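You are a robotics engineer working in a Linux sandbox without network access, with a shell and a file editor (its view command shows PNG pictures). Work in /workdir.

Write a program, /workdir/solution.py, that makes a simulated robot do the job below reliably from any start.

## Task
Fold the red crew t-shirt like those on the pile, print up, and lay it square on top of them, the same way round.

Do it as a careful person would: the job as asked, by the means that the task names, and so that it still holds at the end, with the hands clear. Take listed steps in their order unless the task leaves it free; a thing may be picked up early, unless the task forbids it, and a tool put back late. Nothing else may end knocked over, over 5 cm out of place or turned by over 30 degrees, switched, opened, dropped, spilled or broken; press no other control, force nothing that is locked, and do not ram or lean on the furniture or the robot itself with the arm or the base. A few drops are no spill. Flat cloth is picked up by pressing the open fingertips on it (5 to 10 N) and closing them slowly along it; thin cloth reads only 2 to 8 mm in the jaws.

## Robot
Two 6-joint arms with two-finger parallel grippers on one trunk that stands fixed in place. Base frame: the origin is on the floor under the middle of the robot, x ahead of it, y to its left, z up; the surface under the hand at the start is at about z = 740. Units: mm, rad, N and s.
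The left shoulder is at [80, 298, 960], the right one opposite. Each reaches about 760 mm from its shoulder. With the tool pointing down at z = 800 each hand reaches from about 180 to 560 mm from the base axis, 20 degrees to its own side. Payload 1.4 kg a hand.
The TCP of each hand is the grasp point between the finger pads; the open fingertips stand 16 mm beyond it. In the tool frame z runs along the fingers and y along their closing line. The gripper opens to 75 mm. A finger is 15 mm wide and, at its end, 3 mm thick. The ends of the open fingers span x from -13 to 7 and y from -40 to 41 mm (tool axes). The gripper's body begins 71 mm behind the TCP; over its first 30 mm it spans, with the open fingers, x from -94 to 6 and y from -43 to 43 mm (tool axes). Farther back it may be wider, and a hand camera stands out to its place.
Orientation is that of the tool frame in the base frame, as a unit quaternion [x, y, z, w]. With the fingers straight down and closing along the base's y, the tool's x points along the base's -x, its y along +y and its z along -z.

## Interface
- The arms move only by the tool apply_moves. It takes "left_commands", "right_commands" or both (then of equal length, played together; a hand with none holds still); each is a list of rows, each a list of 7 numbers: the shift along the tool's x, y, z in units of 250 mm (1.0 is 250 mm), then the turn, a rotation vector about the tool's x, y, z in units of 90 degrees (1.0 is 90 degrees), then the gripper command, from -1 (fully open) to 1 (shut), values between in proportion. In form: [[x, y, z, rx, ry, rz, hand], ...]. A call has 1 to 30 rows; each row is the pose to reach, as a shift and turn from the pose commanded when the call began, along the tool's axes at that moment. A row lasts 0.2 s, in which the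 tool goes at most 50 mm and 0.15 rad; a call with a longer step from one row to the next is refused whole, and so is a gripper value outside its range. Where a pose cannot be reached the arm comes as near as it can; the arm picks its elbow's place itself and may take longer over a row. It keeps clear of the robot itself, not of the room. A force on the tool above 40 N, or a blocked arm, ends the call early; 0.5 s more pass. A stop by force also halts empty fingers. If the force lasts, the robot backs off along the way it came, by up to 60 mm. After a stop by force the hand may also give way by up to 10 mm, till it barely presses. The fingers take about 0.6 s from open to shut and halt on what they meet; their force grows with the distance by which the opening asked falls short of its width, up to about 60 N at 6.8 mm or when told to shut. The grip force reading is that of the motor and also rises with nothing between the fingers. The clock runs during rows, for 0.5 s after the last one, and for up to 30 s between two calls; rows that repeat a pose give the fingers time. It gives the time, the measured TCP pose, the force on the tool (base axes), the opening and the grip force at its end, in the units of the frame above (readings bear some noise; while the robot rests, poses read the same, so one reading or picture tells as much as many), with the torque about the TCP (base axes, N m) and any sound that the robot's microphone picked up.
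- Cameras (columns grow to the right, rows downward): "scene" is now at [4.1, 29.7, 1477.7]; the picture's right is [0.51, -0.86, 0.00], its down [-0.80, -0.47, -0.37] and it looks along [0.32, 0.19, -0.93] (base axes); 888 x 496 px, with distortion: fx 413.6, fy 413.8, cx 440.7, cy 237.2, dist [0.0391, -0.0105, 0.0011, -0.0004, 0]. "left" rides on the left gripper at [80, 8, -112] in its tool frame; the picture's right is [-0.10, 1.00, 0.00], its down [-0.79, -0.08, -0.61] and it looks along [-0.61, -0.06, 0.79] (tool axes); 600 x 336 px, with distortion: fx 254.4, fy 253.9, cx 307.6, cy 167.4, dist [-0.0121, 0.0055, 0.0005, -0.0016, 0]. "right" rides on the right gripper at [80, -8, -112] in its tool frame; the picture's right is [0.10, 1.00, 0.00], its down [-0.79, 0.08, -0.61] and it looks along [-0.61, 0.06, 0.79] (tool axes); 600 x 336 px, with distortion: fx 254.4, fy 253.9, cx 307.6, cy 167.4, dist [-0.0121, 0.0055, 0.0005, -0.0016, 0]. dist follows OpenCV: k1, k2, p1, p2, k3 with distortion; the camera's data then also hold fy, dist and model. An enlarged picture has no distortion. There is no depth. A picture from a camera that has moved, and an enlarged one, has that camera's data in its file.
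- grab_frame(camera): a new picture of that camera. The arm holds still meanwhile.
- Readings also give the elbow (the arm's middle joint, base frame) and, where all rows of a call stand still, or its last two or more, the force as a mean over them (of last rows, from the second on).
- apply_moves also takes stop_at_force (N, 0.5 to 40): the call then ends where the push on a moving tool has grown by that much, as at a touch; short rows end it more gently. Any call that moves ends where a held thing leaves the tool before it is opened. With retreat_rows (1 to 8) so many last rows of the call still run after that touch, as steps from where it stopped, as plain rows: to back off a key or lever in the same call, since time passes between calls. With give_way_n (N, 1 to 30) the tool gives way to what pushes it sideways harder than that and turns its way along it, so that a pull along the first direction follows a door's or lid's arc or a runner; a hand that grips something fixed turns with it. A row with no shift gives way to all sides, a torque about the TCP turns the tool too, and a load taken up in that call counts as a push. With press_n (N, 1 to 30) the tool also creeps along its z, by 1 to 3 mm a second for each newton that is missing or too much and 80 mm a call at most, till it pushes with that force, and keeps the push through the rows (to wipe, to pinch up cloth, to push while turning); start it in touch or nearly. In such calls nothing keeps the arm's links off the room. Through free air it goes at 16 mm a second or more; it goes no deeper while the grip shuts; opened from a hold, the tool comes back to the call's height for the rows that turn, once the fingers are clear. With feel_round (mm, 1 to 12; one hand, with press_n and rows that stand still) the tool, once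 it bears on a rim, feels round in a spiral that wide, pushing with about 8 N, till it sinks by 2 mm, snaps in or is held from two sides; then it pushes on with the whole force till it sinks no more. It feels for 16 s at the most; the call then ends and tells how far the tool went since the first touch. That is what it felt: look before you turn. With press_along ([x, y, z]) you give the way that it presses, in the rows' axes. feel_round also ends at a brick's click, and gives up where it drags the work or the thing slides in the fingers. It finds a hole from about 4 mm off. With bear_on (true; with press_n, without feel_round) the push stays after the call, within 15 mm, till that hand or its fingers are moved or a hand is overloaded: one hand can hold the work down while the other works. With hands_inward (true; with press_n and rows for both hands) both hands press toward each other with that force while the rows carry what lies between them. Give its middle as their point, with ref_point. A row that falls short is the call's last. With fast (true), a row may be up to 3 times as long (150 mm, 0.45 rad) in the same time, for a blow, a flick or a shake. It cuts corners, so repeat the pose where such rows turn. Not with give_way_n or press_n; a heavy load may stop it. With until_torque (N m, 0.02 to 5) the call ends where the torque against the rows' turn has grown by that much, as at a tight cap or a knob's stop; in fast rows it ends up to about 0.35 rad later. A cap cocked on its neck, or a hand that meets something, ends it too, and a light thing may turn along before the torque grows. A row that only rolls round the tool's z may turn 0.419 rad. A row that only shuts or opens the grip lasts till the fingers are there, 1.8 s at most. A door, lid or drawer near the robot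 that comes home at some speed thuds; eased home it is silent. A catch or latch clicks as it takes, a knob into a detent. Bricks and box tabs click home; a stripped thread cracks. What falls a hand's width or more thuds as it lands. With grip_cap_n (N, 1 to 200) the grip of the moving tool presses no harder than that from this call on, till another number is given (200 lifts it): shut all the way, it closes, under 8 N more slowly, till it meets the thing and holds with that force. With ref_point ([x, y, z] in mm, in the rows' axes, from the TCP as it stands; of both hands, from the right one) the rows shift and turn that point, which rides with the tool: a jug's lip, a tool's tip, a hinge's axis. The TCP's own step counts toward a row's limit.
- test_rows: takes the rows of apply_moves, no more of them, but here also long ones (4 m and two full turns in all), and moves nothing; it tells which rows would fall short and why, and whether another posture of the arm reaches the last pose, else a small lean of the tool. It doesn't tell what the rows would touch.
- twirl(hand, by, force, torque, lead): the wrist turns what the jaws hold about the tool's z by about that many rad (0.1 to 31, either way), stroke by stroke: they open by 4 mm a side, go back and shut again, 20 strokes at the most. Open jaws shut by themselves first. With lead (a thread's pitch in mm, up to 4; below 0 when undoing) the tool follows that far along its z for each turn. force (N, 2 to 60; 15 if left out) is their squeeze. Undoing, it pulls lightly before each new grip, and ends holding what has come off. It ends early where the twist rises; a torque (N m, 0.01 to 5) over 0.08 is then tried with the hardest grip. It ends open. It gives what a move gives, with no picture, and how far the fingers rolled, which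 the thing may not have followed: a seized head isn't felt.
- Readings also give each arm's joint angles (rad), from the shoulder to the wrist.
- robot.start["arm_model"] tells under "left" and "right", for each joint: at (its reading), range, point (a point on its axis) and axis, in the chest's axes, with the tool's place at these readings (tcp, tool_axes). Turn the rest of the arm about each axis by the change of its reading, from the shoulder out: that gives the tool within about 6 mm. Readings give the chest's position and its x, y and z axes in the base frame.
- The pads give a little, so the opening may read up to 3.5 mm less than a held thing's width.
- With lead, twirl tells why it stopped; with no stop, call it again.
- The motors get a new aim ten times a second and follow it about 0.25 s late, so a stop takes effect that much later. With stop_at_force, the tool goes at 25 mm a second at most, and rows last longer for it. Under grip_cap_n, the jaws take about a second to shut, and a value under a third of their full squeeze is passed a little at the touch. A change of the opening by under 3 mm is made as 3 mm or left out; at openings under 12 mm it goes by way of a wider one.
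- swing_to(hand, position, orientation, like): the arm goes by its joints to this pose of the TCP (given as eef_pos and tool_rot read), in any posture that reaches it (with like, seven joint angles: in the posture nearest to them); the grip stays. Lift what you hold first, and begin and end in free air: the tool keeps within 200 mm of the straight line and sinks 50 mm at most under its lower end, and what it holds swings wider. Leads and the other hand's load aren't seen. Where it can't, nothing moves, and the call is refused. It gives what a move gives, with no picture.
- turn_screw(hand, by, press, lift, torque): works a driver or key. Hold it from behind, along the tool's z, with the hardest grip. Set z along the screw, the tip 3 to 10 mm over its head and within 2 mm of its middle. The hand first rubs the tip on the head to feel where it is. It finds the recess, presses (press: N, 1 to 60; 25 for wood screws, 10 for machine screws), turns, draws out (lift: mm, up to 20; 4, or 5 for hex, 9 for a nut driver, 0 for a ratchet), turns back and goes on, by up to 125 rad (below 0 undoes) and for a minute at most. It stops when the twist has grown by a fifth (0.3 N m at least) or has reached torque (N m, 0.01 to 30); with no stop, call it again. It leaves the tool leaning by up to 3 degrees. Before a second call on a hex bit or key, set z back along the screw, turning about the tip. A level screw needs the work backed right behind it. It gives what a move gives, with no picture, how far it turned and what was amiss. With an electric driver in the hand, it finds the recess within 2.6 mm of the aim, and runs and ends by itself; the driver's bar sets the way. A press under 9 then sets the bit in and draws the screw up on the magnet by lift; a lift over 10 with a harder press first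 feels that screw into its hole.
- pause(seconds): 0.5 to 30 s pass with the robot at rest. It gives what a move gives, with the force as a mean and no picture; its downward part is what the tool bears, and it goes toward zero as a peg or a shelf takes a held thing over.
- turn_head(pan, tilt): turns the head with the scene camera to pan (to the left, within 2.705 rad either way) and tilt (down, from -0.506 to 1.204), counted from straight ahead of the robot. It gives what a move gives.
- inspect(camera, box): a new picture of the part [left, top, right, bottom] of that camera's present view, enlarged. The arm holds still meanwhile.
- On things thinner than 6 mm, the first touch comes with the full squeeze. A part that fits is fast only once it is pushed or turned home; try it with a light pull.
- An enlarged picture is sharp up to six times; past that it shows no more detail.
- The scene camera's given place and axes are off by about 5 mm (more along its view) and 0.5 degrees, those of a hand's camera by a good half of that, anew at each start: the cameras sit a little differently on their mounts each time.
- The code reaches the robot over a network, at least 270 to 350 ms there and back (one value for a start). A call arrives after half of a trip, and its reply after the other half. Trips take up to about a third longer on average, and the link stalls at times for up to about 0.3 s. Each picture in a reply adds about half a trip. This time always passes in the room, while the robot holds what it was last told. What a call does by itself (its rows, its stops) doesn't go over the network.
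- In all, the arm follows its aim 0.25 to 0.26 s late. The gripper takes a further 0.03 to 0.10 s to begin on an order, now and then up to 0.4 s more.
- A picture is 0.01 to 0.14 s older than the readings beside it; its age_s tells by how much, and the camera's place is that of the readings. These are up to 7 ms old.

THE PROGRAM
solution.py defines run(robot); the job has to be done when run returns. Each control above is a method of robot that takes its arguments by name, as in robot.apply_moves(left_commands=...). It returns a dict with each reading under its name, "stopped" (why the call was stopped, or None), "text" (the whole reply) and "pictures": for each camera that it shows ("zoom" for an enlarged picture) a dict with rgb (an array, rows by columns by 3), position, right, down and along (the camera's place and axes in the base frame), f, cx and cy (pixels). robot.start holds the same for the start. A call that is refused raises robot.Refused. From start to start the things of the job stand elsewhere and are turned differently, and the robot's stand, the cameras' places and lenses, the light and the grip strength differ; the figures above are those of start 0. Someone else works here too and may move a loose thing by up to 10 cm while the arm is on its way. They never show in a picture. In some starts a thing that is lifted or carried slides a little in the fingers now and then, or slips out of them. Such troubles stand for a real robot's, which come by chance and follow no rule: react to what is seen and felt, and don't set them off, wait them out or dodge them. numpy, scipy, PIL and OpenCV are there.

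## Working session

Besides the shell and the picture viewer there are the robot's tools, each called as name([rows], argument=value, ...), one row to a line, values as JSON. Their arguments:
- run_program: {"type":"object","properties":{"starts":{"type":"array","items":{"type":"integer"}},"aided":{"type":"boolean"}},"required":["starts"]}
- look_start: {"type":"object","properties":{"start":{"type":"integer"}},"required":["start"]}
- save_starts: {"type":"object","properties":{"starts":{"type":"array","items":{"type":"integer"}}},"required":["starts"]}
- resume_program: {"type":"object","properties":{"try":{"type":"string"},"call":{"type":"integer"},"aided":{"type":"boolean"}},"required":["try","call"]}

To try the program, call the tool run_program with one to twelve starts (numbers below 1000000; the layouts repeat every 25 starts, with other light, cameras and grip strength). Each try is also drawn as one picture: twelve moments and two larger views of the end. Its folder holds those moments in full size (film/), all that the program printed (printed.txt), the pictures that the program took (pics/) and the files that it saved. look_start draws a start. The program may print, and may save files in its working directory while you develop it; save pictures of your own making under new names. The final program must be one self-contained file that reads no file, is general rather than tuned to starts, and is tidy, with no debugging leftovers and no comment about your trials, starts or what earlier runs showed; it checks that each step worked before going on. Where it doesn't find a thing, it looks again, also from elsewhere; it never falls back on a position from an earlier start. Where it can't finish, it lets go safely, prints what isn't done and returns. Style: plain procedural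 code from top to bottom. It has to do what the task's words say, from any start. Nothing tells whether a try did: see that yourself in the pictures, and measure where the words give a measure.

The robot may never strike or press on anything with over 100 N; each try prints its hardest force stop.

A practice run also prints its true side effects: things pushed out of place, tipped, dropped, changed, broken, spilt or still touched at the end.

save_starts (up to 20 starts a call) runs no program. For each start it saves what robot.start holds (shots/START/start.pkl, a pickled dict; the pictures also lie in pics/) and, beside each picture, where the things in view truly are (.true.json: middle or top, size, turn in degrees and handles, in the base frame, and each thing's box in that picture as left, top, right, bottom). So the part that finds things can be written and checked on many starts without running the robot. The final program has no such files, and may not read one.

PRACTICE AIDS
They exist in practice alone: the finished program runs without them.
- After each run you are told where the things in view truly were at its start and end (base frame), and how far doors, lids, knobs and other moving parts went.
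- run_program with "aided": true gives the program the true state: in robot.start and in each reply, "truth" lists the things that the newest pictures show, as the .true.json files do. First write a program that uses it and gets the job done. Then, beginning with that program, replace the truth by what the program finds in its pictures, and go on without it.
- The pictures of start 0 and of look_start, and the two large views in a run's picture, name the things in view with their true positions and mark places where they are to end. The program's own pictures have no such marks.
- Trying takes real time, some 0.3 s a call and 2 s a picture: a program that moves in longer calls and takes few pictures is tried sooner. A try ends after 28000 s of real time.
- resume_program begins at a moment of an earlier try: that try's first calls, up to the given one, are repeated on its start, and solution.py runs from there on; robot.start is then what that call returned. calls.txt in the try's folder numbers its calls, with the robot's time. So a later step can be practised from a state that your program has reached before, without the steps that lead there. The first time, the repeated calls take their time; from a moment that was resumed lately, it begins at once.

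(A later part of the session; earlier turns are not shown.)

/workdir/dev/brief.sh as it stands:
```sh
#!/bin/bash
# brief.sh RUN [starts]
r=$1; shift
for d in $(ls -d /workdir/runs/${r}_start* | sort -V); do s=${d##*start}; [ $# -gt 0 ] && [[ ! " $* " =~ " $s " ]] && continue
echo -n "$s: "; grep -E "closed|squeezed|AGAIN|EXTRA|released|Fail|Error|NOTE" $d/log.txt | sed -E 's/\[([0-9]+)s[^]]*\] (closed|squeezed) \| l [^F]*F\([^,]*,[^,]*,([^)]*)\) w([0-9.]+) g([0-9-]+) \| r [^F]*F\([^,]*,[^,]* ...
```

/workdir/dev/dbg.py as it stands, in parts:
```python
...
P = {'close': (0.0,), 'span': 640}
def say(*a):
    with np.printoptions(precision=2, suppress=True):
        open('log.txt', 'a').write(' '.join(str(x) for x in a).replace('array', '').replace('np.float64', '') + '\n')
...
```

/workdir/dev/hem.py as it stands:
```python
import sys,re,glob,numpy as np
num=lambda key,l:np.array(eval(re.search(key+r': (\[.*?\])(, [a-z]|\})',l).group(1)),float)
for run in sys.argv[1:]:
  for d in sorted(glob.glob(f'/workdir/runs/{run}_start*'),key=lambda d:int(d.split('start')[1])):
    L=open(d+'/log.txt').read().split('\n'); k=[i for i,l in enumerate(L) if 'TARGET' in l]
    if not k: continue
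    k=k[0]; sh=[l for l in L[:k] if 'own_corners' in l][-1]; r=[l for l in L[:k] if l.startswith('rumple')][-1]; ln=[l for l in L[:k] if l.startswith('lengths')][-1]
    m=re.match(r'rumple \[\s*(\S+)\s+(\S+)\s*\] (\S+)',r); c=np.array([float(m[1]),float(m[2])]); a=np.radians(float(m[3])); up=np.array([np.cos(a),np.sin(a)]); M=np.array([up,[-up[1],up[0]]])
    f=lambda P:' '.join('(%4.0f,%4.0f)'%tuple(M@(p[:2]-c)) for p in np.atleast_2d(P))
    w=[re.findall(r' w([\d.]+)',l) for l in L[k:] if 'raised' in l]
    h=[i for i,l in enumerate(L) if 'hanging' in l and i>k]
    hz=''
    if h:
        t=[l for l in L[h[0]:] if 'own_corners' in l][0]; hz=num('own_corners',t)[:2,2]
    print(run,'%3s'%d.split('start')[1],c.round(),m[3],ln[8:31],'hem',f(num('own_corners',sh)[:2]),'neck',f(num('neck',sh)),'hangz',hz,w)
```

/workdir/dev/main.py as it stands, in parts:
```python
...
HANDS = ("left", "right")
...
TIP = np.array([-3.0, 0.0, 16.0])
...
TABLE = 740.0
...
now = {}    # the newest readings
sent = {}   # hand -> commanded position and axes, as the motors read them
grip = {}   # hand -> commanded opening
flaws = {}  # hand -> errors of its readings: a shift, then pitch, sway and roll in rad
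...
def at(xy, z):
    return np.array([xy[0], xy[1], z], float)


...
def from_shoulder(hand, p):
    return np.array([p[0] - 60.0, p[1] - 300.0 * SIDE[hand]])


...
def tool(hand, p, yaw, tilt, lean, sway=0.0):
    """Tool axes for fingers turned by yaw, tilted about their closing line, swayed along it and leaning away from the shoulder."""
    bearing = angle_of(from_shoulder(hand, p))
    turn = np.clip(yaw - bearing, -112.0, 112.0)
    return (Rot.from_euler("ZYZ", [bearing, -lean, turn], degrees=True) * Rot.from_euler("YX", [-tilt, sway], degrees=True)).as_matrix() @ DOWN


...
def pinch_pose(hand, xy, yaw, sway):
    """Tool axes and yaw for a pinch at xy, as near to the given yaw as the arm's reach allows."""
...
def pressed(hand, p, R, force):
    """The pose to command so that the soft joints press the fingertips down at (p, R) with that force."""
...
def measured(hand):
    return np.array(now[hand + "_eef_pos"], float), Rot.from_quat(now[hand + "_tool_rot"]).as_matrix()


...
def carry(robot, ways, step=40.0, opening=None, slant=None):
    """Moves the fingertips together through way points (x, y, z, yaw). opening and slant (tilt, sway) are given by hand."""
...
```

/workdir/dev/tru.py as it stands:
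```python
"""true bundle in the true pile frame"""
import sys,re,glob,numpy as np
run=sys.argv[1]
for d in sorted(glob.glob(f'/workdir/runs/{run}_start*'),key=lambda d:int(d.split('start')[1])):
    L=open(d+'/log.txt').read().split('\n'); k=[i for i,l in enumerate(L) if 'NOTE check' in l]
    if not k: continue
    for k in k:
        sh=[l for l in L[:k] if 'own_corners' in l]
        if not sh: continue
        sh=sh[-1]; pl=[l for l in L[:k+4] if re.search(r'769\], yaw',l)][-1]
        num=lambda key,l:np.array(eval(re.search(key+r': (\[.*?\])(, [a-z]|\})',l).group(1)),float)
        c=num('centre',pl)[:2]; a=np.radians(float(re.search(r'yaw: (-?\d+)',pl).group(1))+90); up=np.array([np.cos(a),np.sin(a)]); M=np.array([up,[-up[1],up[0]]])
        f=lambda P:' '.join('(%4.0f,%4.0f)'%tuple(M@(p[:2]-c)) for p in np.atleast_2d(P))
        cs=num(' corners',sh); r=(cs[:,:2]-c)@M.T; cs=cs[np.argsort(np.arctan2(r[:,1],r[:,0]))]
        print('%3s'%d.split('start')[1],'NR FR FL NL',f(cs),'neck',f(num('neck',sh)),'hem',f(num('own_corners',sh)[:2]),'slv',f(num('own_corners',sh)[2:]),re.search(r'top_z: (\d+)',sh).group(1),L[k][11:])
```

run_program(starts=[14,16,7,18,5,3,4,6,8,10,13,19], aided=true)

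```text
start 14: the program ran to its end; ended at 181 s after 79 calls; force stops 0; side effects: crew pile was pushed out of place; picture: runs/018_start14/film.png
truly, at the start (base frame, mm): red crew t-shirt middle [471.0, 136.0, 757.0], its own corners (two of the hem, then the upper outer ends) [[247.0, 280.0, 742.0], [333.0, -87.0, 742.0], [576.0, -51.0, 766.0], [505.0, 316.0, 753.0]], the middle of its top edge [648.0, 140.0, 742.0], 45% lying open; folded crew t-shirt middle [422.0, -346.0, 769.0], turned -80.0 degrees; folded crew t-shirt middle [424.0, -334.0, 749.0], turned -82.0 degrees
truly, at the end (base frame, mm): red crew t-shirt middle [406.0, 207.0, 748.0], its own corners (two of the hem, then the upper outer ends) [[581.0, 401.0, 742.0], [477.0, 57.0, 741.0], [397.0, -23.0, 742.0], [494.0, 435.0, 741.0]], the middle of its top edge [590.0, 181.0, 742.0], 46% lying open; folded crew t-shirt middle [432.0, -343.0, 769.0], turned -84.0 degrees
Not done: the right arm is blocked

start 16: the program ran to its end; ended at 382 s after 178 calls; force stops 0; side effects: none; picture: runs/018_start16/film.png
truly, at the start (base frame, mm): red crew t-shirt middle [448.0, 99.0, 757.0], its own corners (two of the hem, then the upper outer ends) [[206.0, 208.0, 742.0], [346.0, -142.0, 742.0], [581.0, -70.0, 766.0], [456.0, 282.0, 753.0]], the middle of its top edge [623.0, 130.0, 742.0], 45% lying open; folded crew t-shirt middle [462.0, -394.0, 769.0], turned -82.0 degrees; folded crew t-shirt middle [465.0, -381.0, 749.0], turned -84.0 degrees
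truly, at the end (base frame, mm): red crew t-shirt middle [364.0, 347.0, 753.0], its own corners (two of the hem, then the upper outer ends) [[495.0, 450.0, 742.0], [621.0, 298.0, 742.0], [252.0, 34.0, 748.0], [446.0, 533.0, 741.0]], the middle of its top edge [486.0, 274.0, 748.0], 42% lying open; folded crew t-shirt middle [474.0, -411.0, 769.0], turned -83.0 degrees
Not done: a place to pinch is out of reach

start 7: the program ran to its end; ended at 200 s after 83 calls; force stops 0; side effects: none; picture: runs/018_start7/film.png
truly, at the start (base frame, mm): red crew t-shirt middle [470.0, -24.0, 757.0], its own corners (two of the hem, then the upper outer ends) [[243.0, 115.0, 742.0], [337.0, -250.0, 742.0], [579.0, -209.0, 766.0], [501.0, 156.0, 753.0]], the middle of its top edge [647.0, -16.0, 742.0], 45% lying open; folded crew t-shirt middle [470.0, -487.0, 769.0], turned -96.0 degrees; folded crew t-shirt middle [475.0, -489.0, 749.0], turned -98.0 degrees
truly, at the end (base frame, mm): red crew t-shirt middle [437.0, -481.0, 789.0], its own corners (two of the hem, then the upper outer ends) [[591.0, -424.0, 781.0], [542.0, -502.0, 792.0], [492.0, -415.0, 788.0], [511.0, -544.0, 780.0]], the middle of its top edge [627.0, -489.0, 781.0], 29% lying open; folded crew t-shirt middle [470.0, -478.0, 769.0], turned -93.0 degrees; folded crew t-shirt middle [475.0, -489.0, 749.0], turned -96.0 degrees

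start 18: the program ran to its end; ended at 211 s after 84 calls; force stops 0; side effects: none; picture: runs/018_start18/film.png
truly, at the start (base frame, mm): red crew t-shirt middle [436.0, 8.0, 757.0], its own corners (two of the hem, then the upper outer ends) [[201.0, 133.0, 742.0], [317.0, -226.0, 742.0], [556.0, -170.0, 766.0], [456.0, 190.0, 753.0]], the middle of its top edge [612.0, 26.0, 742.0], 45% lying open; folded crew t-shirt middle [506.0, -504.0, 769.0], turned -85.0 degrees; folded crew t-shirt middle [509.0, -495.0, 749.0], turned -87.0 degrees
truly, at the end (base frame, mm): red crew t-shirt middle [496.0, -499.0, 791.0], its own corners (two of the hem, then the upper outer ends) [[657.0, -414.0, 781.0], [609.0, -529.0, 793.0], [531.0, -436.0, 789.0], [596.0, -552.0, 780.0]], the middle of its top edge [679.0, -465.0, 781.0], 28% lying open; folded crew t-shirt middle [504.0, -495.0, 769.0], turned -80.0 degrees

start 5: the program ran to its end; ended at 171 s after 78 calls; force stops 0; side effects: none; picture: runs/018_start5/film.png
truly, at the start (base frame, mm): red crew t-shirt middle [476.0, 36.0, 757.0], its own corners (two of the hem, then the upper outer ends) [[243.0, 166.0, 742.0], [352.0, -195.0, 742.0], [592.0, -145.0, 766.0], [499.0, 217.0, 753.0]], the middle of its top edge [652.0, 51.0, 742.0], 46% lying open; folded crew t-shirt middle [424.0, -433.0, 769.0], turned -77.0 degrees; folded crew t-shirt middle [425.0, -424.0, 749.0], turned -80.0 degrees
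truly, at the end (base frame, mm): red crew t-shirt middle [417.0, 205.0, 749.0], its own corners (two of the hem, then the upper outer ends) [[588.0, 393.0, 742.0], [492.0, 22.0, 741.0], [422.0, -14.0, 741.0], [498.0, 465.0, 741.0]], the middle of its top edge [605.0, 176.0, 742.0], 47% lying open; folded crew t-shirt middle [443.0, -453.0, 769.0], turned -83.0 degrees; folded crew t-shirt middle [441.0, -441.0, 749.0], turned -87.0 degrees
Not done: the right arm is blocked

start 3: the program ran to its end; ended at 241 s after 100 calls; force stops 0; side effects: none; picture: runs/018_start3/film.png
truly, at the start (base frame, mm): red crew t-shirt middle [444.0, 7.0, 757.0], its own corners (two of the hem, then the upper outer ends) [[208.0, 130.0, 742.0], [327.0, -228.0, 742.0], [566.0, -170.0, 766.0], [463.0, 189.0, 753.0]], the middle of its top edge [620.0, 27.0, 742.0], 45% lying open; folded crew t-shirt middle [393.0, -484.0, 769.0], turned -72.0 degrees; folded crew t-shirt middle [393.0, -482.0, 749.0], turned -74.0 degrees
truly, at the end (base frame, mm): red crew t-shirt middle [349.0, -478.0, 792.0], its own corners (two of the hem, then the upper outer ends) [[454.0, -496.0, 781.0], [476.0, -501.0, 782.0], [420.0, -422.0, 786.0], [391.0, -560.0, 780.0]], the middle of its top edge [542.0, -455.0, 781.0], 27% lying open; folded crew t-shirt middle [390.0, -470.0, 769.0], turned -89.0 degrees; folded crew t-shirt middle [402.0, -475.0, 749.0], turned -90.0 degrees

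start 4: the program ran to its end; ended at 196 s after 83 calls; force stops 0; side effects: none; picture: runs/018_start4/film.png
truly, at the start (base frame, mm): red crew t-shirt middle [418.0, 141.0, 757.0], its own corners (two of the hem, then the upper outer ends) [[192.0, 282.0, 742.0], [284.0, -84.0, 742.0], [526.0, -45.0, 766.0], [450.0, 321.0, 753.0]], the middle of its top edge [595.0, 148.0, 742.0], 45% lying open; folded crew t-shirt middle [452.0, -348.0, 769.0], turned -88.0 degrees; folded crew t-shirt middle [458.0, -343.0, 749.0], turned -91.0 degrees
truly, at the end (base frame, mm): red crew t-shirt middle [434.0, -341.0, 790.0], its own corners (two of the hem, then the upper outer ends) [[581.0, -282.0, 781.0], [517.0, -389.0, 794.0], [481.0, -289.0, 788.0], [500.0, -394.0, 780.0]], the middle of its top edge [625.0, -345.0, 781.0], 29% lying open

start 6: the program ran to its end; ended at 202 s after 83 calls; force stops 0; side effects: none; picture: runs/018_start6/film.png
truly, at the start (base frame, mm): red crew t-shirt middle [414.0, 64.0, 757.0], its own corners (two of the hem, then the upper outer ends) [[189.0, 206.0, 742.0], [278.0, -161.0, 742.0], [521.0, -123.0, 766.0], [447.0, 244.0, 753.0]], the middle of its top edge [591.0, 70.0, 742.0], 46% lying open; folded crew t-shirt middle [359.0, -440.0, 769.0], turned -93.0 degrees; folded crew t-shirt middle [364.0, -440.0, 749.0], turned -95.0 degrees
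truly, at the end (base frame, mm): red crew t-shirt middle [323.0, -439.0, 793.0], its own corners (two of the hem, then the upper outer ends) [[429.0, -464.0, 783.0], [424.0, -455.0, 797.0], [403.0, -399.0, 786.0], [350.0, -544.0, 780.0]], the middle of its top edge [519.0, -461.0, 781.0], 26% lying open; folded crew t-shirt middle [369.0, -437.0, 769.0], turned -103.0 degrees; folded crew t-shirt middle [366.0, -437.0, 749.0], turned -105.0 degrees

start 8: the program ran to its end; ended at 197 s after 84 calls; force stops 0; side effects: none; picture: runs/018_start8/film.png
truly, at the start (base frame, mm): red crew t-shirt middle [414.0, -40.0, 757.0], its own corners (two of the hem, then the upper outer ends) [[180.0, 86.0, 742.0], [294.0, -273.0, 742.0], [534.0, -219.0, 766.0], [434.0, 142.0, 753.0]], the middle of its top edge [590.0, -22.0, 742.0], 45% lying open; folded crew t-shirt middle [478.0, -509.0, 769.0], turned -95.0 degrees; folded crew t-shirt middle [483.0, -512.0, 749.0], turned -98.0 degrees
truly, at the end (base frame, mm): red crew t-shirt middle [440.0, -508.0, 790.0], its own corners (two of the hem, then the upper outer ends) [[599.0, -453.0, 781.0], [554.0, -538.0, 781.0], [492.0, -451.0, 789.0], [500.0, -573.0, 780.0]], the middle of its top edge [627.0, -513.0, 781.0], 28% lying open; folded crew t-shirt middle [466.0, -505.0, 769.0], turned -92.0 degrees; folded crew t-shirt middle [470.0, -512.0, 749.0], turned -96.0 degrees

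start 10: the program ran to its end; ended at 196 s after 83 calls; force stops 0; side effects: none; picture: runs/018_start10/film.png
truly, at the start (base frame, mm): red crew t-shirt middle [478.0, 133.0, 757.0], its own corners (two of the hem, then the upper outer ends) [[259.0, 284.0, 742.0], [334.0, -86.0, 742.0], [578.0, -58.0, 766.0], [518.0, 312.0, 753.0]], the middle of its top edge [655.0, 132.0, 742.0], 45% lying open; folded crew t-shirt middle [446.0, -322.0, 769.0], turned -82.0 degrees; folded crew t-shirt middle [448.0, -310.0, 749.0], turned -85.0 degrees
truly, at the end (base frame, mm): red crew t-shirt middle [432.0, -333.0, 791.0], its own corners (two of the hem, then the upper outer ends) [[539.0, -321.0, 782.0], [556.0, -374.0, 799.0], [481.0, -264.0, 789.0], [505.0, -399.0, 780.0]], the middle of its top edge [619.0, -300.0, 781.0], 28% lying open

start 13: the program ran to its end; ended at 197 s after 83 calls; force stops 0; side effects: none; picture: runs/018_start13/film.png
truly, at the start (base frame, mm): red crew t-shirt middle [466.0, 126.0, 757.0], its own corners (two of the hem, then the upper outer ends) [[281.0, 317.0, 742.0], [282.0, -60.0, 742.0], [526.0, -81.0, 766.0], [541.0, 293.0, 753.0]], the middle of its top edge [640.0, 89.0, 742.0], 46% lying open; folded crew t-shirt middle [438.0, -398.0, 769.0], turned -93.0 degrees; folded crew t-shirt middle [443.0, -399.0, 749.0], turned -96.0 degrees
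truly, at the end (base frame, mm): red crew t-shirt middle [435.0, -392.0, 790.0], its own corners (two of the hem, then the upper outer ends) [[598.0, -351.0, 781.0], [562.0, -435.0, 782.0], [483.0, -340.0, 790.0], [484.0, -450.0, 780.0]], the middle of its top edge [613.0, -408.0, 781.0], 28% lying open; folded crew t-shirt middle [448.0, -394.0, 769.0], turned -95.0 degrees; folded crew t-shirt middle [449.0, -405.0, 749.0], turned -97.0 degrees

start 19: the program ran to its end; ended at 211 s after 89 calls; force stops 0; side effects: none; picture: runs/018_start19/film.png
truly, at the start (base frame, mm): red crew t-shirt middle [443.0, 2.0, 757.0], its own corners (two of the hem, then the upper outer ends) [[200.0, 110.0, 742.0], [341.0, -239.0, 742.0], [576.0, -167.0, 766.0], [450.0, 185.0, 753.0]], the middle of its top edge [618.0, 33.0, 742.0], 45% lying open; folded crew t-shirt middle [381.0, -511.0, 769.0], turned -75.0 degrees
truly, at the end (base frame, mm): red crew t-shirt middle [379.0, -523.0, 791.0], its own corners (two of the hem, then the upper outer ends) [[511.0, -488.0, 781.0], [483.0, -622.0, 801.0], [432.0, -488.0, 788.0], [419.0, -577.0, 780.0]], the middle of its top edge [556.0, -479.0, 781.0], 28% lying open; folded crew t-shirt middle [406.0, -507.0, 769.0], turned -85.0 degrees; folded crew t-shirt middle [405.0, -504.0, 749.0], turned -86.0 degrees
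```

```bash
cd /workdir; bash dev/brief.sh 018 | sed 's/NOTE //g; s/  */ /g; s/\[ /[/g'; python3 dev/tru.py 018; python3 dev/hem.py 018; python3 dev/fin.py 018
```

```text
3: spread True @16 3.8(8N,g50) 7.4(8N,g44) | halve flaw left [1. 0. 1.] [-3.4 0.8 -1.5] 1 flaw right [3. 1. 1.] [-1.4 -0.1 -1.3] 0 @58 2.9(9N,g50) 2.9(9N,g19) | slid [-19. -2.] -4 flaw left [-7. 10. 1.] [-4.1 0.2 -1.8] 4 flaw right [3. 9. -4.] [-1. 3.5 -0.7] 26 @117 4.2(9N,g50) 6.2(8N,g10) | check [-2. -1.] 5 [179. -201. 136. -148.] slid [6. -17.] -3 slid [25. -11.] -11 slid [-13. -5.] -2 slid [-16. -5.] -2 
4: spread True @17 3.2(8N,g58) 8.6(10N,g40) | halve flaw left [0. 2. 1.] [-1.6 -0.7 -1.8] 2 flaw right [5. -1. 2.] [-2.7 1.6 -0.1] 1 @52 3.4(9N,g56) 3.2(7N,g55) | slid [-7. 4.] -2 flaw left [4. 3. -6.] [-2.2 0.1 -1.4] 2 flaw right [-0. 1. -5.] [-2.4 3.7 -0.4] 4 @105 3.8(9N,g58) 5.0(9N,g58) | check [-3. -0.] 1 [183. -201. 153. -146.] slid [7. -4.] -3 slid [7. -1.] -4 
5: spread True @16 3.5(7N,g56) 7.0(8N,g48) | halve flaw left [1. -0. -1.] [-0.7 0.3 -3.8] 1 flaw right [7. -2. -0.] [1.5 2.5 0.2] 1 @52 3.0(7N,g56) 3.5(6N,g56) | slid [-13. 4.] -3 flaw left [2. 10. 1.] [-0.2 0.4 -4.6] 2 flaw right [5. 4. -5.] [2.1 3. -1.2] 17 @109 3.8(9N,g54) 3.8(9N,g53) EXTRA None {'right hand out of reach, approached as far as the arm can': 'row 2 (row 2: the arm would meet the other arm; short by 31.0 mm and 0.01 EXTRA None {'right hand out of reach, approached as far as the arm can': 'row 1 (row 1: the arm would meet the other arm; short by 5.0 mm and 0.017 EXTRA None {'right hand out of reach, approached as far as the arm can': 'row 2 (row 2: the arm would meet the other arm; short by 21.0 mm and 0.03 @117 3.8(-2N,g54) 6.5(6N,g46) EXTRA None {'left hand out of reach, approached as far as the arm can': 'row 2 (row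 2: the arm would meet the other arm; short by 24.0 mm and 0.052 put back EXTRA None {'right hand out of reach, approached as far as the arm can': 'row 3 (row 3: the arm would meet the other arm; short by 23.0 mm and 0.0 EXTRA None {'right hand out of reach, approached as far as the arm can': 'row 1 (row 1: the arm would meet the other arm; short by 47.0 mm and 0.03 EXTRA None {'right hand out of reach, approached as far as the arm can': 'row 1 (row 1: the arm would meet the other arm; short by 39.0 mm and 0.12 slid [7. 4.] -7 slid [20. -7.] -5 
6: spread True @15 3.6(7N,g50) 6.8(5N,g44) | halve flaw left [2. -3. -5.] [1. 2.1 2.6] 3 flaw right [-0. -4. -0.] [-0.4 -0.8 2.5] 1 @57 3.2(6N,g50) 4.0(7N,g16) | slid [-11. 18.] 2 flaw left [4. 3. 4.] [1.8 1.6 3.2] 5 flaw right [4. 2. -6.] [0.3 0.3 2.6] 9 @113 6.4(7N,g28) 6.0(11N,g8) | check [1. -2.] 3 [177. -201. 137. -147.] slid [5. -16.] -2 slid [1. -11.] -5 
7: spread True @17 3.4(6N,g59) 6.2(6N,g49) | halve flaw left [-0. -0. -0.] [-0.4 0.9 1.1] 1 flaw right [3. -2. 1.] [-1.6 1.1 2.6] 0 @52 3.4(7N,g59) 3.4(9N,g59) | slid [1. 3.] 3 flaw left [3. 6. 3.] [0.4 -0.6 0.5] 4 flaw right [3. 2. -6.] [-1.8 3. 2.3] 6 @107 6.2(10N,g49) 4.5(10N,g58) EXTRA None {'the left forearm leant on something, up to 15 N': ''} | check [-7. -1.] 1 [177. -198. 150. -146.] slid [3. 7.] 1 slid [-3. -0.] 2 
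8: spread True @16 3.2(9N,g54) 8.4(8N,g40) | halve flaw left [1. -3. -2.] [-0.1 1.9 2.2] 1 flaw right [6. -2. 1.] [-0.3 0.8 -1.5] 1 @50 3.2(6N,g54) 3.2(8N,g54) | slid [6. -1.] 0 flaw left [-1. -4. -6.] [2.4 1.3 2.9] 71 flaw right [4. 0. 1.] [1.8 0.9 -1.8] 13 @102 4.8(8N,g54) 5.0(7N,g54) | check [-2. 2.] 3 [181. -197. 146. -147.] slid [3. 2.] -3 slid [-14. -13.] 3 
10: spread True @17 3.4(7N,g54) 7.1(6N,g44) | halve flaw left [3. -1. 1.] [-0.1 1.7 2.4] 3 flaw right [-0. -3. 0.] [-0.2 0.6 1. ] 1 @52 3.1(9N,g54) 2.4(9N,g54) | slid [-3. 10.] 0 flaw left [-0. 1. 2.] [-0.5 -1.4 2.8] 3 flaw right [2. 5. -9.] [-0.9 2.6 -0.7] 7 @103 4.4(7N,g54) 4.8(10N,g51) | check [-1. 0.] 6 [187. -198. 139. -143.] slid [2. -13.] -1 slid [8. -12.] -2 
13: spread True @17 3.9(7N,g60) 6.2(8N,g51) | halve flaw left [0. 1. -0.] [0.2 -0. -1.2] 1 flaw right [-0. -1. 1.] [-0.8 0.6 0.5] 1 @54 3.1(10N,g58) 3.6(10N,g47) | slid [-5. 16.] 0 flaw left [0. 3. 4.] [-0.2 1.3 -0.7] 4 flaw right [1. -0. -3.] [-0.2 1.4 -0.5] 3 @106 3.6(9N,g53) 4.8(9N,g59) | check [-1. -1.] 0 [195. -203. 152. -146.] slid [6. 1.] -2 slid [8. -5.] -1 
14: spread True @18 3.4(8N,g52) 3.8(7N,g52) | halve flaw left [1. 1. 1.] [-0.6 0.7 1.2] 0 flaw right [13. -1. -5.] [4.8 0. 0.5] 3 @58 3.1(8N,g52) 3.0(9N,g52) | slid [-10. 5.] -1 flaw left [0. -0. 1.] [-1.7 0.1 1.4] 4 flaw right [5. 5. -5.] [6.7 1.9 -0.5] 5 @115 4.6(10N,g49) 3.8(8N,g52) EXTRA None {'right hand out of reach, approached as far as the arm can': 'row 2 (row 2: the arm would meet the other arm; short by 36.0 mm and 0.03 EXTRA None {'right hand out of reach, approached as far as the arm can': 'row 1 (row 1: the arm would meet the other arm; short by 14.0 mm and 0.01 EXTRA None {'right hand out of reach, approached as far as the arm can': 'row 2 (row 2: the arm would meet the other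 arm; short by 19.0 mm and 0.03 @124 4.6(-0N,g49) 6.0(6N,g42) EXTRA None {'left hand out of reach, approached as far as the arm can': 'row 1 (row 1: the arm would meet the other arm; short by 11.0 mm and 0.017 put back EXTRA None {'right hand out of reach, approached as far as the arm can': 'row 2 (row 2: the arm would meet the other arm; short by 9.0 mm and 0.017 EXTRA None {'right hand out of reach, approached as far as the arm can': 'row 1 (row 1: the arm would meet the other arm; short by 45.0 mm and 0.01 EXTRA None {'right hand out of reach, approached as far as the arm can': 'row 1 (row 1: the arm would meet the other arm; short by 39.0 mm and 0.10 slid [8. -1.] -5 slid [13. 12.] -4 
16: spread True @18 2.9(7N,g54) 5.4(10N,g46) | halve flaw left [2. 4. 1.] [-3.2 1. -1.7] 1 flaw right [9. -5. -2.] [1.9 1.6 3.6] 2 @54 2.9(8N,g54) 3.2(10N,g54) | slid [-3. 14.] 1 flaw left [-7. 6. -2.] [-3.8 -0.7 -1.8] 3 flaw right [6. 2. -4.] [2.5 3. 3.6] 4 EXTRA stopped in row 1 (left hand): the arm was blocked (arm near the other arm); the commanded pose is now the measured one {} EXTRA None {'left hand out of reach, approached as far as the arm can': 'row 1 (row 1: the arm would meet the other arm; short by 10.0 mm and 0.017 @110 4.3(15N,g54) 4.0(12N,g52) EXTRA None {'right hand out of reach, approached as far as the arm can': 'row 3 (row 3: the arm would meet the other arm; short by 15.0 mm and 0.03 EXTRA None {'right hand out of reach, approached as far as the arm can': 'row 2 (row 2: the arm would meet the other arm; short by 18.0 mm and 0.01 EXTRA None {'right hand out of reach, approached as far as the arm can': 'row 1 (row 1: the arm would meet the other arm; short by 29.0 mm and 0.03 EXTRA None {'right hand out of reach, approached as far as the arm can': 'row 2 (row 2: the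 arm would meet the other arm; short by 28.0 mm and 0.05 @118 4.3(2N,g52) 5.0(5N,g44) EXTRA None {'left hand out of reach, approached as far as the arm can': 'row 2 (row 2: the arm would meet the other arm; short by 25.0 mm and 0.052 put back EXTRA None {'right hand out of reach, approached as far as the arm can': 'row 2 (row 2: the arm would meet the other arm; short by 4.0 mm and 0.0 r EXTRA None {'right hand out of reach, approached as far as the arm can': 'row 1 (row 1: the arm would meet the other arm; short by 45.0 mm and 0.01 | halve flaw left [4. 3. -6.] [-2.5 1.1 -2. ] 2 flaw right [7. 1. -1.] [3.2 2.1 3.9] 1 @152 3.2(9N,g54) 4.3(7N,g54) | flaw left [-19. 5. -1.] [-4.8 -1.2 -3.2] 22 flaw right [6. 1. -3.] [2.7 2.6 3.8] 2 EXTRA None {'left hand out of reach, approached as far as the arm can': 'row 1 (row 1: the arm would meet the other arm; short by 4.0 mm and 0.017 EXTRA None {'left hand out of reach, approached as far as the arm can': 'row 1 (row 1: the arm would meet the other arm; short by 16.0 mm and 0.017 EXTRA None {'left hand out of reach, approached as far as the arm can': 'row 1 (row 1: the arm would meet the other arm; short by 13.0 mm and 0.0 r @190 0.0(-1N,g15) 0.0(-0N,g2) EXTRA None {'left hand out of reach, approached as far as the arm can': 'row 1 (row 1: the arm would meet the other arm; short by 14.0 mm and 0.0 r EXTRA None {'right hand out of reach, approached as far as the arm can': 'row 2 (row 2: the arm would meet the other arm; short by 14.0 mm and 0.01 EXTRA None {'right hand out of reach, approached as far as the arm can': 'row 1 (row 1: the arm would meet the other arm; short by 9.0 mm and 0.017 @199 5.4(10N,g49) 5.4(6N,g50) EXTRA None {'left hand out of reach, approached as far as the arm can': 'row 1 (row 1: the arm would meet the other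 arm; short by 6.0 mm and 0.017 put back EXTRA None {'right hand out of reach, approached as far as the arm can': 'row 3 (row 3: the arm would meet the other arm; short by 13.0 mm and 0.0 | halve flaw left [1. 3. -7.] [-3. 1.3 -1.4] 3 flaw right [6. 3. -1.] [3.1 2.1 3.9] 1 @231 3.2(8N,g54) 3.6(10N,g54) | spread True @274 5.4(8N,g55) 5.4(6N,g46) | spread True @317 6.8(8N,g42) 6.1(4N,g45) | halve slid [7. 4.] -6 slid [13. -6.] -2 
18: spread True @18 3.4(5N,g61) 6.5(8N,g48) | halve flaw left [0. -0. -2.] [1.9 0.6 1.2] 1 flaw right [-2. -4. 2.] [-3. 0.8 2.9] 1 @57 3.0(10N,g55) 3.0(7N,g59) | slid [14. -8.] -2 flaw left [11. 5. 8.] [3.3 1.5 0.9] 6 flaw right [-2. -2. -5.] [-2.4 1.2 2.8] 8 @114 3.8(10N,g57) 5.3(10N,g57) | check [15. 7.] -1 [212. -197. 147. -147.] slid [-6. 2.] 1 slid [-5. -5.] 4 
19: spread True @16 3.1(8N,g59) 5.2(10N,g44) | halve flaw left [2. -4. -2.] [-0.1 1.9 3.6] 1 flaw right [3. -1. 3.] [-0.7 -0.6 -0.5] 0 @53 2.6(10N,g59) 3.1(9N,g53) | slid [-19. 9.] 0 flaw left [3. 3. 2.] [-0.4 0.6 2.8] 3 flaw right [2. 4. -5.] [-0.3 0.8 -0. ] 7 @107 4.2(11N,g53) 3.1(10N,g42) EXTRA None {'right hand out of reach, approached as far as the arm can': 'row 2 (row 2: the arm would meet the other arm; short by 23.0 mm and 0.01 EXTRA None {'right hand out of reach, approached as far as the arm can': 'row 1 (row 1: the arm would meet the other arm; short by 7.0 mm and 0.017 EXTRA None {'right hand out of reach, approached as far as the arm can': 'row 2 (row 2: the arm would meet the other arm; short by 24.0 mm and 0.03 @116 4.2(-0N,g53) 7.5(6N,g47) EXTRA None {'the left forearm leant on something, up to 4 N': ''} | check [-0. -0.] 9 [180. -203. 141. -153.] slid [8. -8.] -3 slid [18. -10.] -10 
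  3 NR FR FL NL (-175,-131) ( 127,-140) ( 136, 125) (-196, 109) neck ( 154,  15) hem (  65, -26) (  86, -31) slv (  32,  49) (   0, -89) 822 [-2. -1.] 5 [ 179. -201.  136. -148.]
  4 NR FR FL NL (-188,-133) ( 179, -77) ( 149, 146) (-182, 134) neck ( 162,   3) hem ( 118,  64) (  56, -45) slv (  19,  54) (  39, -50) 819 [-3. -0.] 1 [ 183. -201.  153. -146.]
  6 NR FR FL NL (-192,-129) ( 135,-124) ( 136, 119) (-191, 106) neck ( 151,   9) hem (  64, -13) (  57,  -4) slv (  26,  45) (   5,-108) 823 [ 1. -2.] 3 [ 177. -201.  137. -147.]
  7 NR FR FL NL (-190,-126) ( 133,-133) ( 137, 147) (-190, 122) neck ( 157,   0) hem ( 118,  63) (  74, -18) slv (  19,  67) (  45, -61) 812 [-7. -1.] 1 [ 177. -198.  150. -146.]
  8 NR FR FL NL (-187,-123) ( 144,-122) ( 143, 144) (-187, 119) neck ( 162,   2) hem ( 131,  60) (  89, -27) slv (  25,  59) (  37, -64) 813 [-2.  2.] 3 [ 181. -197.  146. -147.]
 10 NR FR FL NL (-177,-126) ( 148,-121) ( 151, 135) (-189, 119) neck ( 166,   0) hem (  85,  -9) (  94, -64) slv (  36,  55) (  39, -82) 815 [-1.  0.] 6 [ 187. -198.  139. -143.]
 13 NR FR FL NL (-169,-121) ( 150,-120) ( 148, 146) (-171, 123) neck ( 166,   2) hem ( 145,  58) ( 117, -29) slv (  30,  59) (  40, -51) 814 [-1. -1.] 0 [ 195. -203.  152. -146.]
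 18 NR FR FL NL (-181,-109) ( 124,-144) ( 169, 138) (-154, 121) neck ( 176,   4) hem ( 164,  55) (  98, -51) slv (  37,  54) (  81, -70) 815 [15.  7.] -1 [ 212. -197.  147. -147.]
 19 NR FR FL NL (-179,-120) ( 137,-134) ( 133, 133) (-196, 110) neck ( 153,  13) hem ( 106,   8) (  65,-123) slv (  28,  16) (   6, -71) 818 [-0. -0.] 9 [ 180. -203.  141. -153.]
018   3 [433. 220.] -8 [174.0, 173.0, 168.0] u hem (  96, 203) ( 101,-237) neck ( 174,  -3) hangz [ 921. 1181.] [['4.2', '5.5']]
018   4 [433. 217.] -10 [181.0, 180.0, 180.0] u hem (  96, 228) (  64,-225) neck ( 172,  -1) hangz [ 971. 1189.] [['3.6', '5.0']]
018   5 [434. 219.] -9 [180.0, 175.0, 166.0] u hem ( 131, 216) (  67,-234) neck ( 171,  -1) hangz  [['3.8', '3.8'], ['3.8', '6.5']]
018   6 [430. 223.] -9 [177.0, 179.0, 171.0] u hem ( 123, 215) (  59,-225) neck ( 176,  -1) hangz [ 922. 1143.] [['6.4', '5.6']]
018   7 [441. 221.] -7 [188.0, 179.0, 170.0] u hem ( 127, 211) (  46,-224) neck ( 170,  -7) hangz [ 958. 1157.] [['6.2', '4.5']]
018   8 [433. 218.] -10 [180.0, 180.0, 173.0] u hem ( 120, 218) (  70,-248) neck ( 172,  -1) hangz [ 957. 1159.] [['4.6', '5.0']]
018  10 [436. 222.] -9 [172.0, 176.0, 180.0] u hem (  87, 245) ( 114,-216) neck ( 173,  -5) hangz [ 901. 1176.] [['4.4', '4.4']]
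018  13 [433. 228.] -8 [169.0, 167.0, 167.0] u hem ( 131, 231) ( 134,-237) neck ( 173,  -2) hangz [ 952. 1172.] [['3.6', '4.8']]
018  14 [425. 224.] -7 [178.0, 173.0, 165.0] u hem ( 140, 213) (  87,-180) neck ( 172,  -2) hangz  [['4.6', '3.8'], ['4.6', '6.0']]
018  16 [435. 217.] -9 [182.0, 181.0, 179.0] u hem (  75, 215) (  60,-212) neck ( 172,  -2) hangz [849. 884.] [['4.3', '4.0'], ['4.3', '5.0'], ['3.2', '4.3'], ['0.0', '0.0'], ['5.4', '5.4'], ['3.2', '3.6'], ['5.0', '5.4'], ['6.5', '5.8']]
018  18 [432. 220.] -9 [178.0, 177.0, 171.0] u hem ( 135, 211) (  73,-231) neck ( 176,  -3) hangz [ 972. 1197.] [['3.8', '5.3']]
018  19 [426. 222.] -9 [171.0, 169.0, 170.0] u hem ( 122, 231) (  88,-158) neck ( 174,  -4) hangz [ 918. 1260.] [['4.2', '3.1'], ['4.2', '7.5']]
5 not laid
14 not laid
16 not laid
```

View /tmp/a.png

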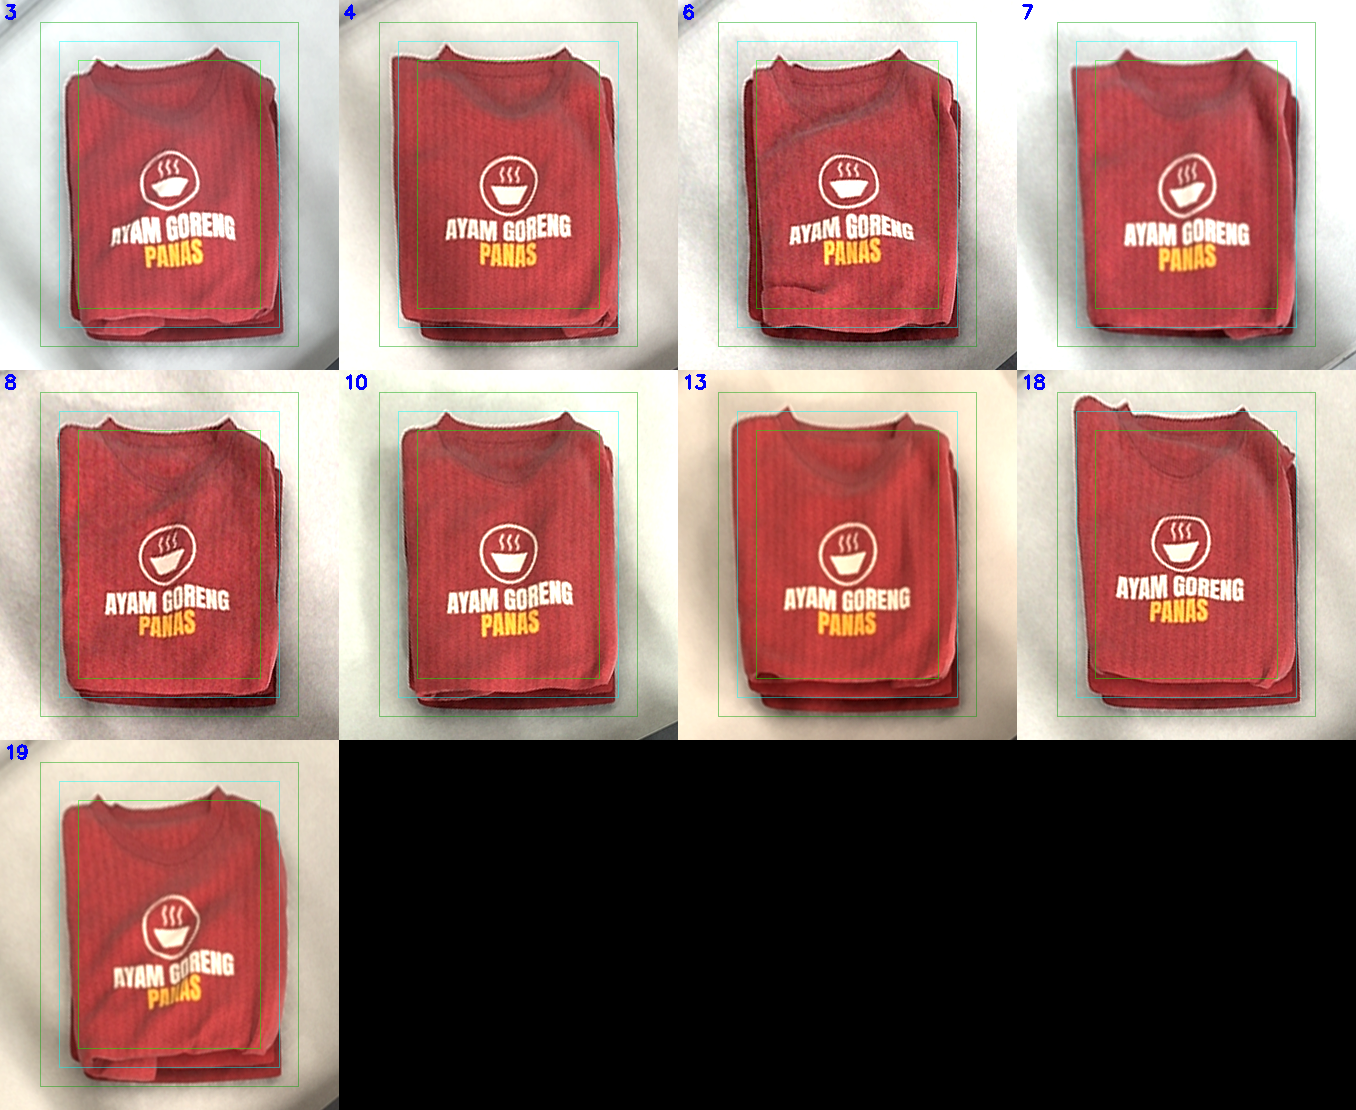

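```bash
cd /workdir; tail -45 runs/014_start0/solution.py; cat runs/014_start0/printed.txt | cut -c1-200 | head -50; cat runs/014_start0/log.txt | cut -c1-200 | head -50; grep -A22 TARGET runs/018_start5/log.txt | grep -v truth | cut -c1-330
```

```text
def log_extra(reply):
    extra = [k for k in reply if not k.startswith(('left_', 'right_', 'chest', 'head', 'time_s', 'text', 'stopped', 'pictures', 'truth', 'stops so')) and 'joints allow' not in k]
    if extra or reply['stopped']: say('   EXTRA', reply['stopped'], {k: reply[k] for k in extra})
def log_truth(reply):
    for t in reply.get('truth') or []:
        if t['name'].startswith('red') or 'gyr' in P: say('   truth', str({k: v for k, v in t.items() if k not in ('name', 'box', 'size', 'tilt', 'foot_top_z', 'lies_open')}).replace('.0', '').replace("'", ''))
def snap(robot, camera='scene'):
    r = robot.grab_frame(camera=camera)
    if camera == 'scene': log_truth(r)
STARTS = {(413.6, 440.7): 0, (397.1, 440.7): 1, (422.4, 440.7): 2, (358.2, 440.7): 3, (330.2, 440.7): 4, (321.9, 440.7): 5, (404.6, 440.7): 6, (333.4, 440.7): 7, (387.4, 440.7): 8, (306.4, 440.7): 9, (415.1, 440.7): 10, (426.4, 440.7): 11, (345.8, 440.7): 12, (352.0, 440.7): 13, (361.8, 440.7): 14, (399.8, 440.7): 15, (346.4, 440.7): 16, (399.2, 440.7): 17, (395.2, 440.7): 18, (342.6, 440.7): 19, (334.2, 440.7): 25, (369.5, 440.7): 50, (335.3, 440.7): 75, (386.5, 440.7): 100, (367.2, 440.7): 125, (381.9, 440.7): 150, (315.9, 440.7): 175}
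def which(robot):
    p = robot.start['pictures']['scene']
    return STARTS.get((round(p['f'], 1), round(p['cx'], 1)), -1)

def rows_to(h, poses):
    p0, R0 = aim[h]
    return [[*(R0.T @ (p - p0) / 250.0), *(Rot.from_matrix(R0.T @ R).as_rotvec() / (np.pi / 2)), 0.0] for p, R in poses]
def tp(h, xy, yaw):
    R, y = pinch_pose(h, np.array(xy, float), yaw, 0)
    sag = 3.0 + 6.0 * (np.linalg.norm(from_shoulder(h, xy)) / 620.0) ** 2
    return at(xy, TABLE + sag) - R @ TIP, R
def run(robot):
    now.update(robot.start)
    for hand in HANDS:
        aim[hand], grip[hand] = measured(hand), 50.0
    carry(robot, {'left': [(280, 200, 900, -20)], 'right': [(540, -30, 900, 15)]})
    def meets(l, ly, r, ry, fl=8, fr=12):
        L = tp('left', l, ly); Rr = tp('right', r, ry)
        Ls = [(L[0] + [0, 0, 55], L[1]), (L[0] + [0, 0, 14], L[1]), (L[0] + [0, 0, 14], L[1]), (L[0] + [0, 0, 14], L[1]), pressed('left', *L, fl)]
        Rs = [(Rr[0] + [0, 0, 55], Rr[1]), Rr, pressed('right', *Rr, 6), pressed('right', *Rr, fr), pressed('right', *Rr, fr)]
        t = robot.test_rows(left_commands=rows_to('left', Ls), right_commands=rows_to('right', Rs))['text']
        return t
    import re
    for r in ((560, 75), (558, 50)):
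      for ly, ry in ((-20, 10), (-20, 20), (-20, 30), (-8, 10), (-8, 20), (-8, 30), (-32, 20)):
        out = []
        for x in (250, 270, 290, 310):
            lo, hi = 30, 158
            while hi - lo > 4:
                m = (lo + hi) / 2
                t = meets((x, m), ly, r, ry)
                if 'other arm' in t: lo = m; last = t
                else: hi = m
            out.append((x, hi, re.findall(r'(\w)\w+ hand would fall short: row (\d)', last)))
        say(r, ly, ry, out)
(560, 75) -20 10 [(250, 122.0, [('r', '4')]), (270, 94.0, [('r', '4')]), (290, 122.0, [('r', '4')]), (310, 150.0, [('r', '3')])]
(560, 75) -20 20 [(250, 98.0, [('r', '4')]), (270, 78.0, [('r', '4')]), (290, 98.0, [('r', '3')]), (310, 126.0, [('r', '2')])]
(560, 75) -20 30 [(250, 86.0, [('r', '4')]), (270, 66.0, [('r', '4')]), (290, 86.0, [('r', '4')]), (310, 110.0, [('r', '2')])]
(560, 75) -8 10 [(250, 110.0, [('r', '4')]), (270, 98.0, [('r', '4')]), (290, 114.0, [('r', '3')]), (310, 146.0, [('r', '3')])]
(560, 75) -8 20 [(250, 94.0, [('r', '4')]), (270, 82.0, [('r', '4')]), (290, 94.0, [('r', '3')]), (310, 122.0, [('r', '3')])]
(560, 75) -8 30 [(250, 78.0, [('r', '4')]), (270, 66.0, [('r', '4')]), (290, 82.0, [('r', '4')]), (310, 106.0, [('r', '3')])]
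(560, 75) -32 20 [(250, 86.0, [('r', '4')]), (270, 82.0, [('r', '4')]), (290, 102.0, [('r', '3')]), (310, 130.0, [('r', '3')])]
(558, 50) -20 10 [(250, 86.0, [('r', '4')]), (270, 66.0, [('r', '4')]), (290, 90.0, [('r', '4')]), (310, 110.0, [('r', '3')])]
(558, 50) -20 20 [(250, 54.0, [('r', '4')]), (270, 54.0, [('r', '4')]), (290, 74.0, [('r', '4')]), (310, 94.0, [('r', '3')])]
(558, 50) -20 30 [(250, 42.0, [('r', '4')]), (270, 42.0, [('r', '4')]), (290, 62.0, [('r', '4')]), (310, 82.0, [('r', '3')])]
(558, 50) -8 10 [(250, 78.0, [('r', '4')]), (270, 66.0, [('r', '4')]), (290, 82.0, [('r', '4')]), (310, 106.0, [('r', '3')])]
(558, 50) -8 20 [(250, 54.0, [('r', '4')]), (270, 54.0, [('r', '4')]), (290, 66.0, [('r', '4')]), (310, 90.0, [('r', '4')])]
(558, 50) -8 30 [(250, 34.0, [('r', '4')]), (270, 42.0, [('r', '4')]), (290, 54.0, [('r', '4')]), (310, 78.0, [('r', '4')])]
(558, 50) -32 20 [(250, 54.0, [('r', '4')]), (270, 58.0, [('r', '4')]), (290, 78.0, [('r', '4')]), (310, 98.0, [('r', '3')])]
TARGET 499.0 -278.9 -40.80287544033215
pinch left [256. 110.] -20 -20 8
pinch right [502.  71.] 15 15 22
[98s/1276] hover | l (253,114,819) e(-2,0,4) F(-3,2,-0) w50.0 g0 | r (485,79,820) e(1,-1,1) F(-6,-5,-0) w54.5 g0
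disturbed 0.0
NOTE flaw left [ 2. 10.  1.] [-0.2  0.4 -4.6] 2
NOTE flaw right [ 5.  4. -5.] [ 2.1  3.  -1.2] 17
pinch left [256. 110.] -20 -20 8
pinch right [502.  71.] 15 15 22
[104s/1290] hover | l (250,102,818) e(-3,1,3) F(0,1,-0) w50.0 g0 | r (485,77,821) e(-0,1,1) F(7,5,-0) w54.5 g0
[106s/1336] touched | l (252,100,761) e(2,-5,9) F(1,-1,4) w50.0 g0 | r (484,77,767) e(12,9,32) F(-2,-1,6) w54.5 g0
[109s/1437] closed | l (251,102,760) e(3,-6,14) F(1,1,9) w3.8 g54 | r (484,75,765) e(20,14,47) F(-0,-1,9) w3.8 g53
[111s/1494] raised | l (254,100,774) e(1,-1,-0) F(1,-0,-1) w3.8 g53 | r (484,75,779) e(-1,-2,0) F(8,7,-1) w3.8 g53
pinch right [490.  73.] 15 15 20
   EXTRA None {'right hand out of reach, approached as far as the arm can': 'row 2 (row 2: the arm would meet the other arm; short by 31.0 mm and 0.017 rad)'}
[112s/1528] hover | l (254,100,774) e(1,-1,-0) F(2,-1,-0) w3.8 g53 | r (482,75,796) e(0,0,0) F(-6,-6,0) w58.8 g0
   EXTRA None {'right hand out of reach, approached as far as the arm can': 'row 1 (row 1: the arm would meet the other arm; short by 5.0 mm and 0.017 rad)'}
[114s/1554] touched | l (254,99,774) e(1,-2,-0) F(0,0,-1) w3.8 g53 | r (481,77,797) e(0,0,0) F(-7,-6,-1) w58.8 g0
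   EXTRA None {'right hand out of reach, approached as far as the arm can': 'row 2 (row 2: the arm would meet the other arm; short by 21.0 mm and 0.035 rad)'}
[117s/1651] closed | l (254,99,774) e(1,-2,-0) F(0,-0,-2) w3.8 g54 | r (470,77,766) e(-0,3,0) F(-2,-0,6) w6.5 g46
```

```bash
cd /workdir; cat dev/main.py dev/dbg.py - > solution.py <<'E'

def rows_to(h, poses):
    p0, R0 = sent[h]
    return [[*(R0.T @ (p - p0) / 250.0), *(Rot.from_matrix(R0.T @ R).as_rotvec() / (np.pi / 2)), 0.0] for p, R in poses]
def tp(h, xy, yaw, tilt=None):
    xy = np.array(xy, float)
    R = pinch_pose(h, xy, yaw, 0)[0] if tilt is None else tool(h, xy, yaw, tilt, 0)
    sag = 3.0 + 6.0 * (np.linalg.norm(from_shoulder(h, xy)) / 620.0) ** 2
    return at(xy, TABLE + sag) - R @ TIP, R
def run(robot):
    now.update(robot.start)
    for hand in HANDS:
        sent[hand], grip[hand], flaws[hand] = measured(hand), 54.0, np.zeros(6)
    carry(robot, {'left': [(280, 200, 900, -20)], 'right': [(540, -30, 900, 15)]})
    def meets(l, ly, lt, r, ry):
        L = tp('left', l, ly, lt); Rr = tp('right', r, ry); up = lambda P, z: (P[0] + [0, 0, z], P[1])
        Ls = [up(L, 55), pressed('left', *L, 10), up(L, 14), up(L, 14), up(L, 14), up(L, 55)]
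        Rs = [up(Rr, 55), pressed('right', *Rr, 10), up(Rr, 14), up(Rr, 55), pressed('right', *Rr, 10), up(Rr, 14)]
        return robot.test_rows(left_commands=rows_to('left', Ls), right_commands=rows_to('right', Rs))['text']
    import re
    for ly, lt in ((-20, 4), (0, 0), (12, 0), (25, 0), (-45, 12), (-55, 16)):
      for ry in (15, 30):
        out = []
        for dl, dr in (((0, 0), (-1, .15)), ((0, -1), (0, 0))):
            lo, hi = -40, 88; last = ''
            while hi - lo > 4:
                m = (lo + hi) / 2
                t = meets(np.array([268, 110]) + m * np.array(dl), ly, lt, np.array([502, 71]) + m * np.array(dr), ry)
                if 'other arm' in t: hi = m; last = t
                else: lo = m
            out.append((lo, re.findall(r'(\w)\w+ hand would fall short: row (\d)', last)))
        say(ly, lt, ry, out)
E
```

```text
(no output)
```

run_program(starts=[0], aided=true)

```text
start 0: the program ran to its end; ended at 48 s after 121 calls; force stops 0; side effects: none; picture: runs/019_start0/film.png
truly, at the start (base frame, mm): red crew t-shirt middle [478.0, 155.0, 757.0], its own corners (two of the hem, then the upper outer ends) [[236.0, 265.0, 742.0], [375.0, -86.0, 742.0], [610.0, -15.0, 766.0], [487.0, 338.0, 753.0]], the middle of its top edge [653.0, 185.0, 742.0], 45% lying open; folded crew t-shirt middle [536.0, -340.0, 769.0], turned -80.0 degrees; folded crew t-shirt middle [538.0, -327.0, 749.0], turned -83.0 degrees
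truly, at the end (base frame, mm): red crew t-shirt middle [478.0, 155.0, 757.0], its own corners (two of the hem, then the upper outer ends) [[236.0, 265.0, 742.0], [375.0, -86.0, 742.0], [610.0, -15.0, 766.0], [487.0, 338.0, 753.0]], the middle of its top edge [653.0, 185.0, 742.0], 45% lying open; folded crew t-shirt middle [536.0, -340.0, 769.0], turned -80.0 degrees; folded crew t-shirt middle [538.0, -327.0, 749.0], turned -83.0 degrees
```

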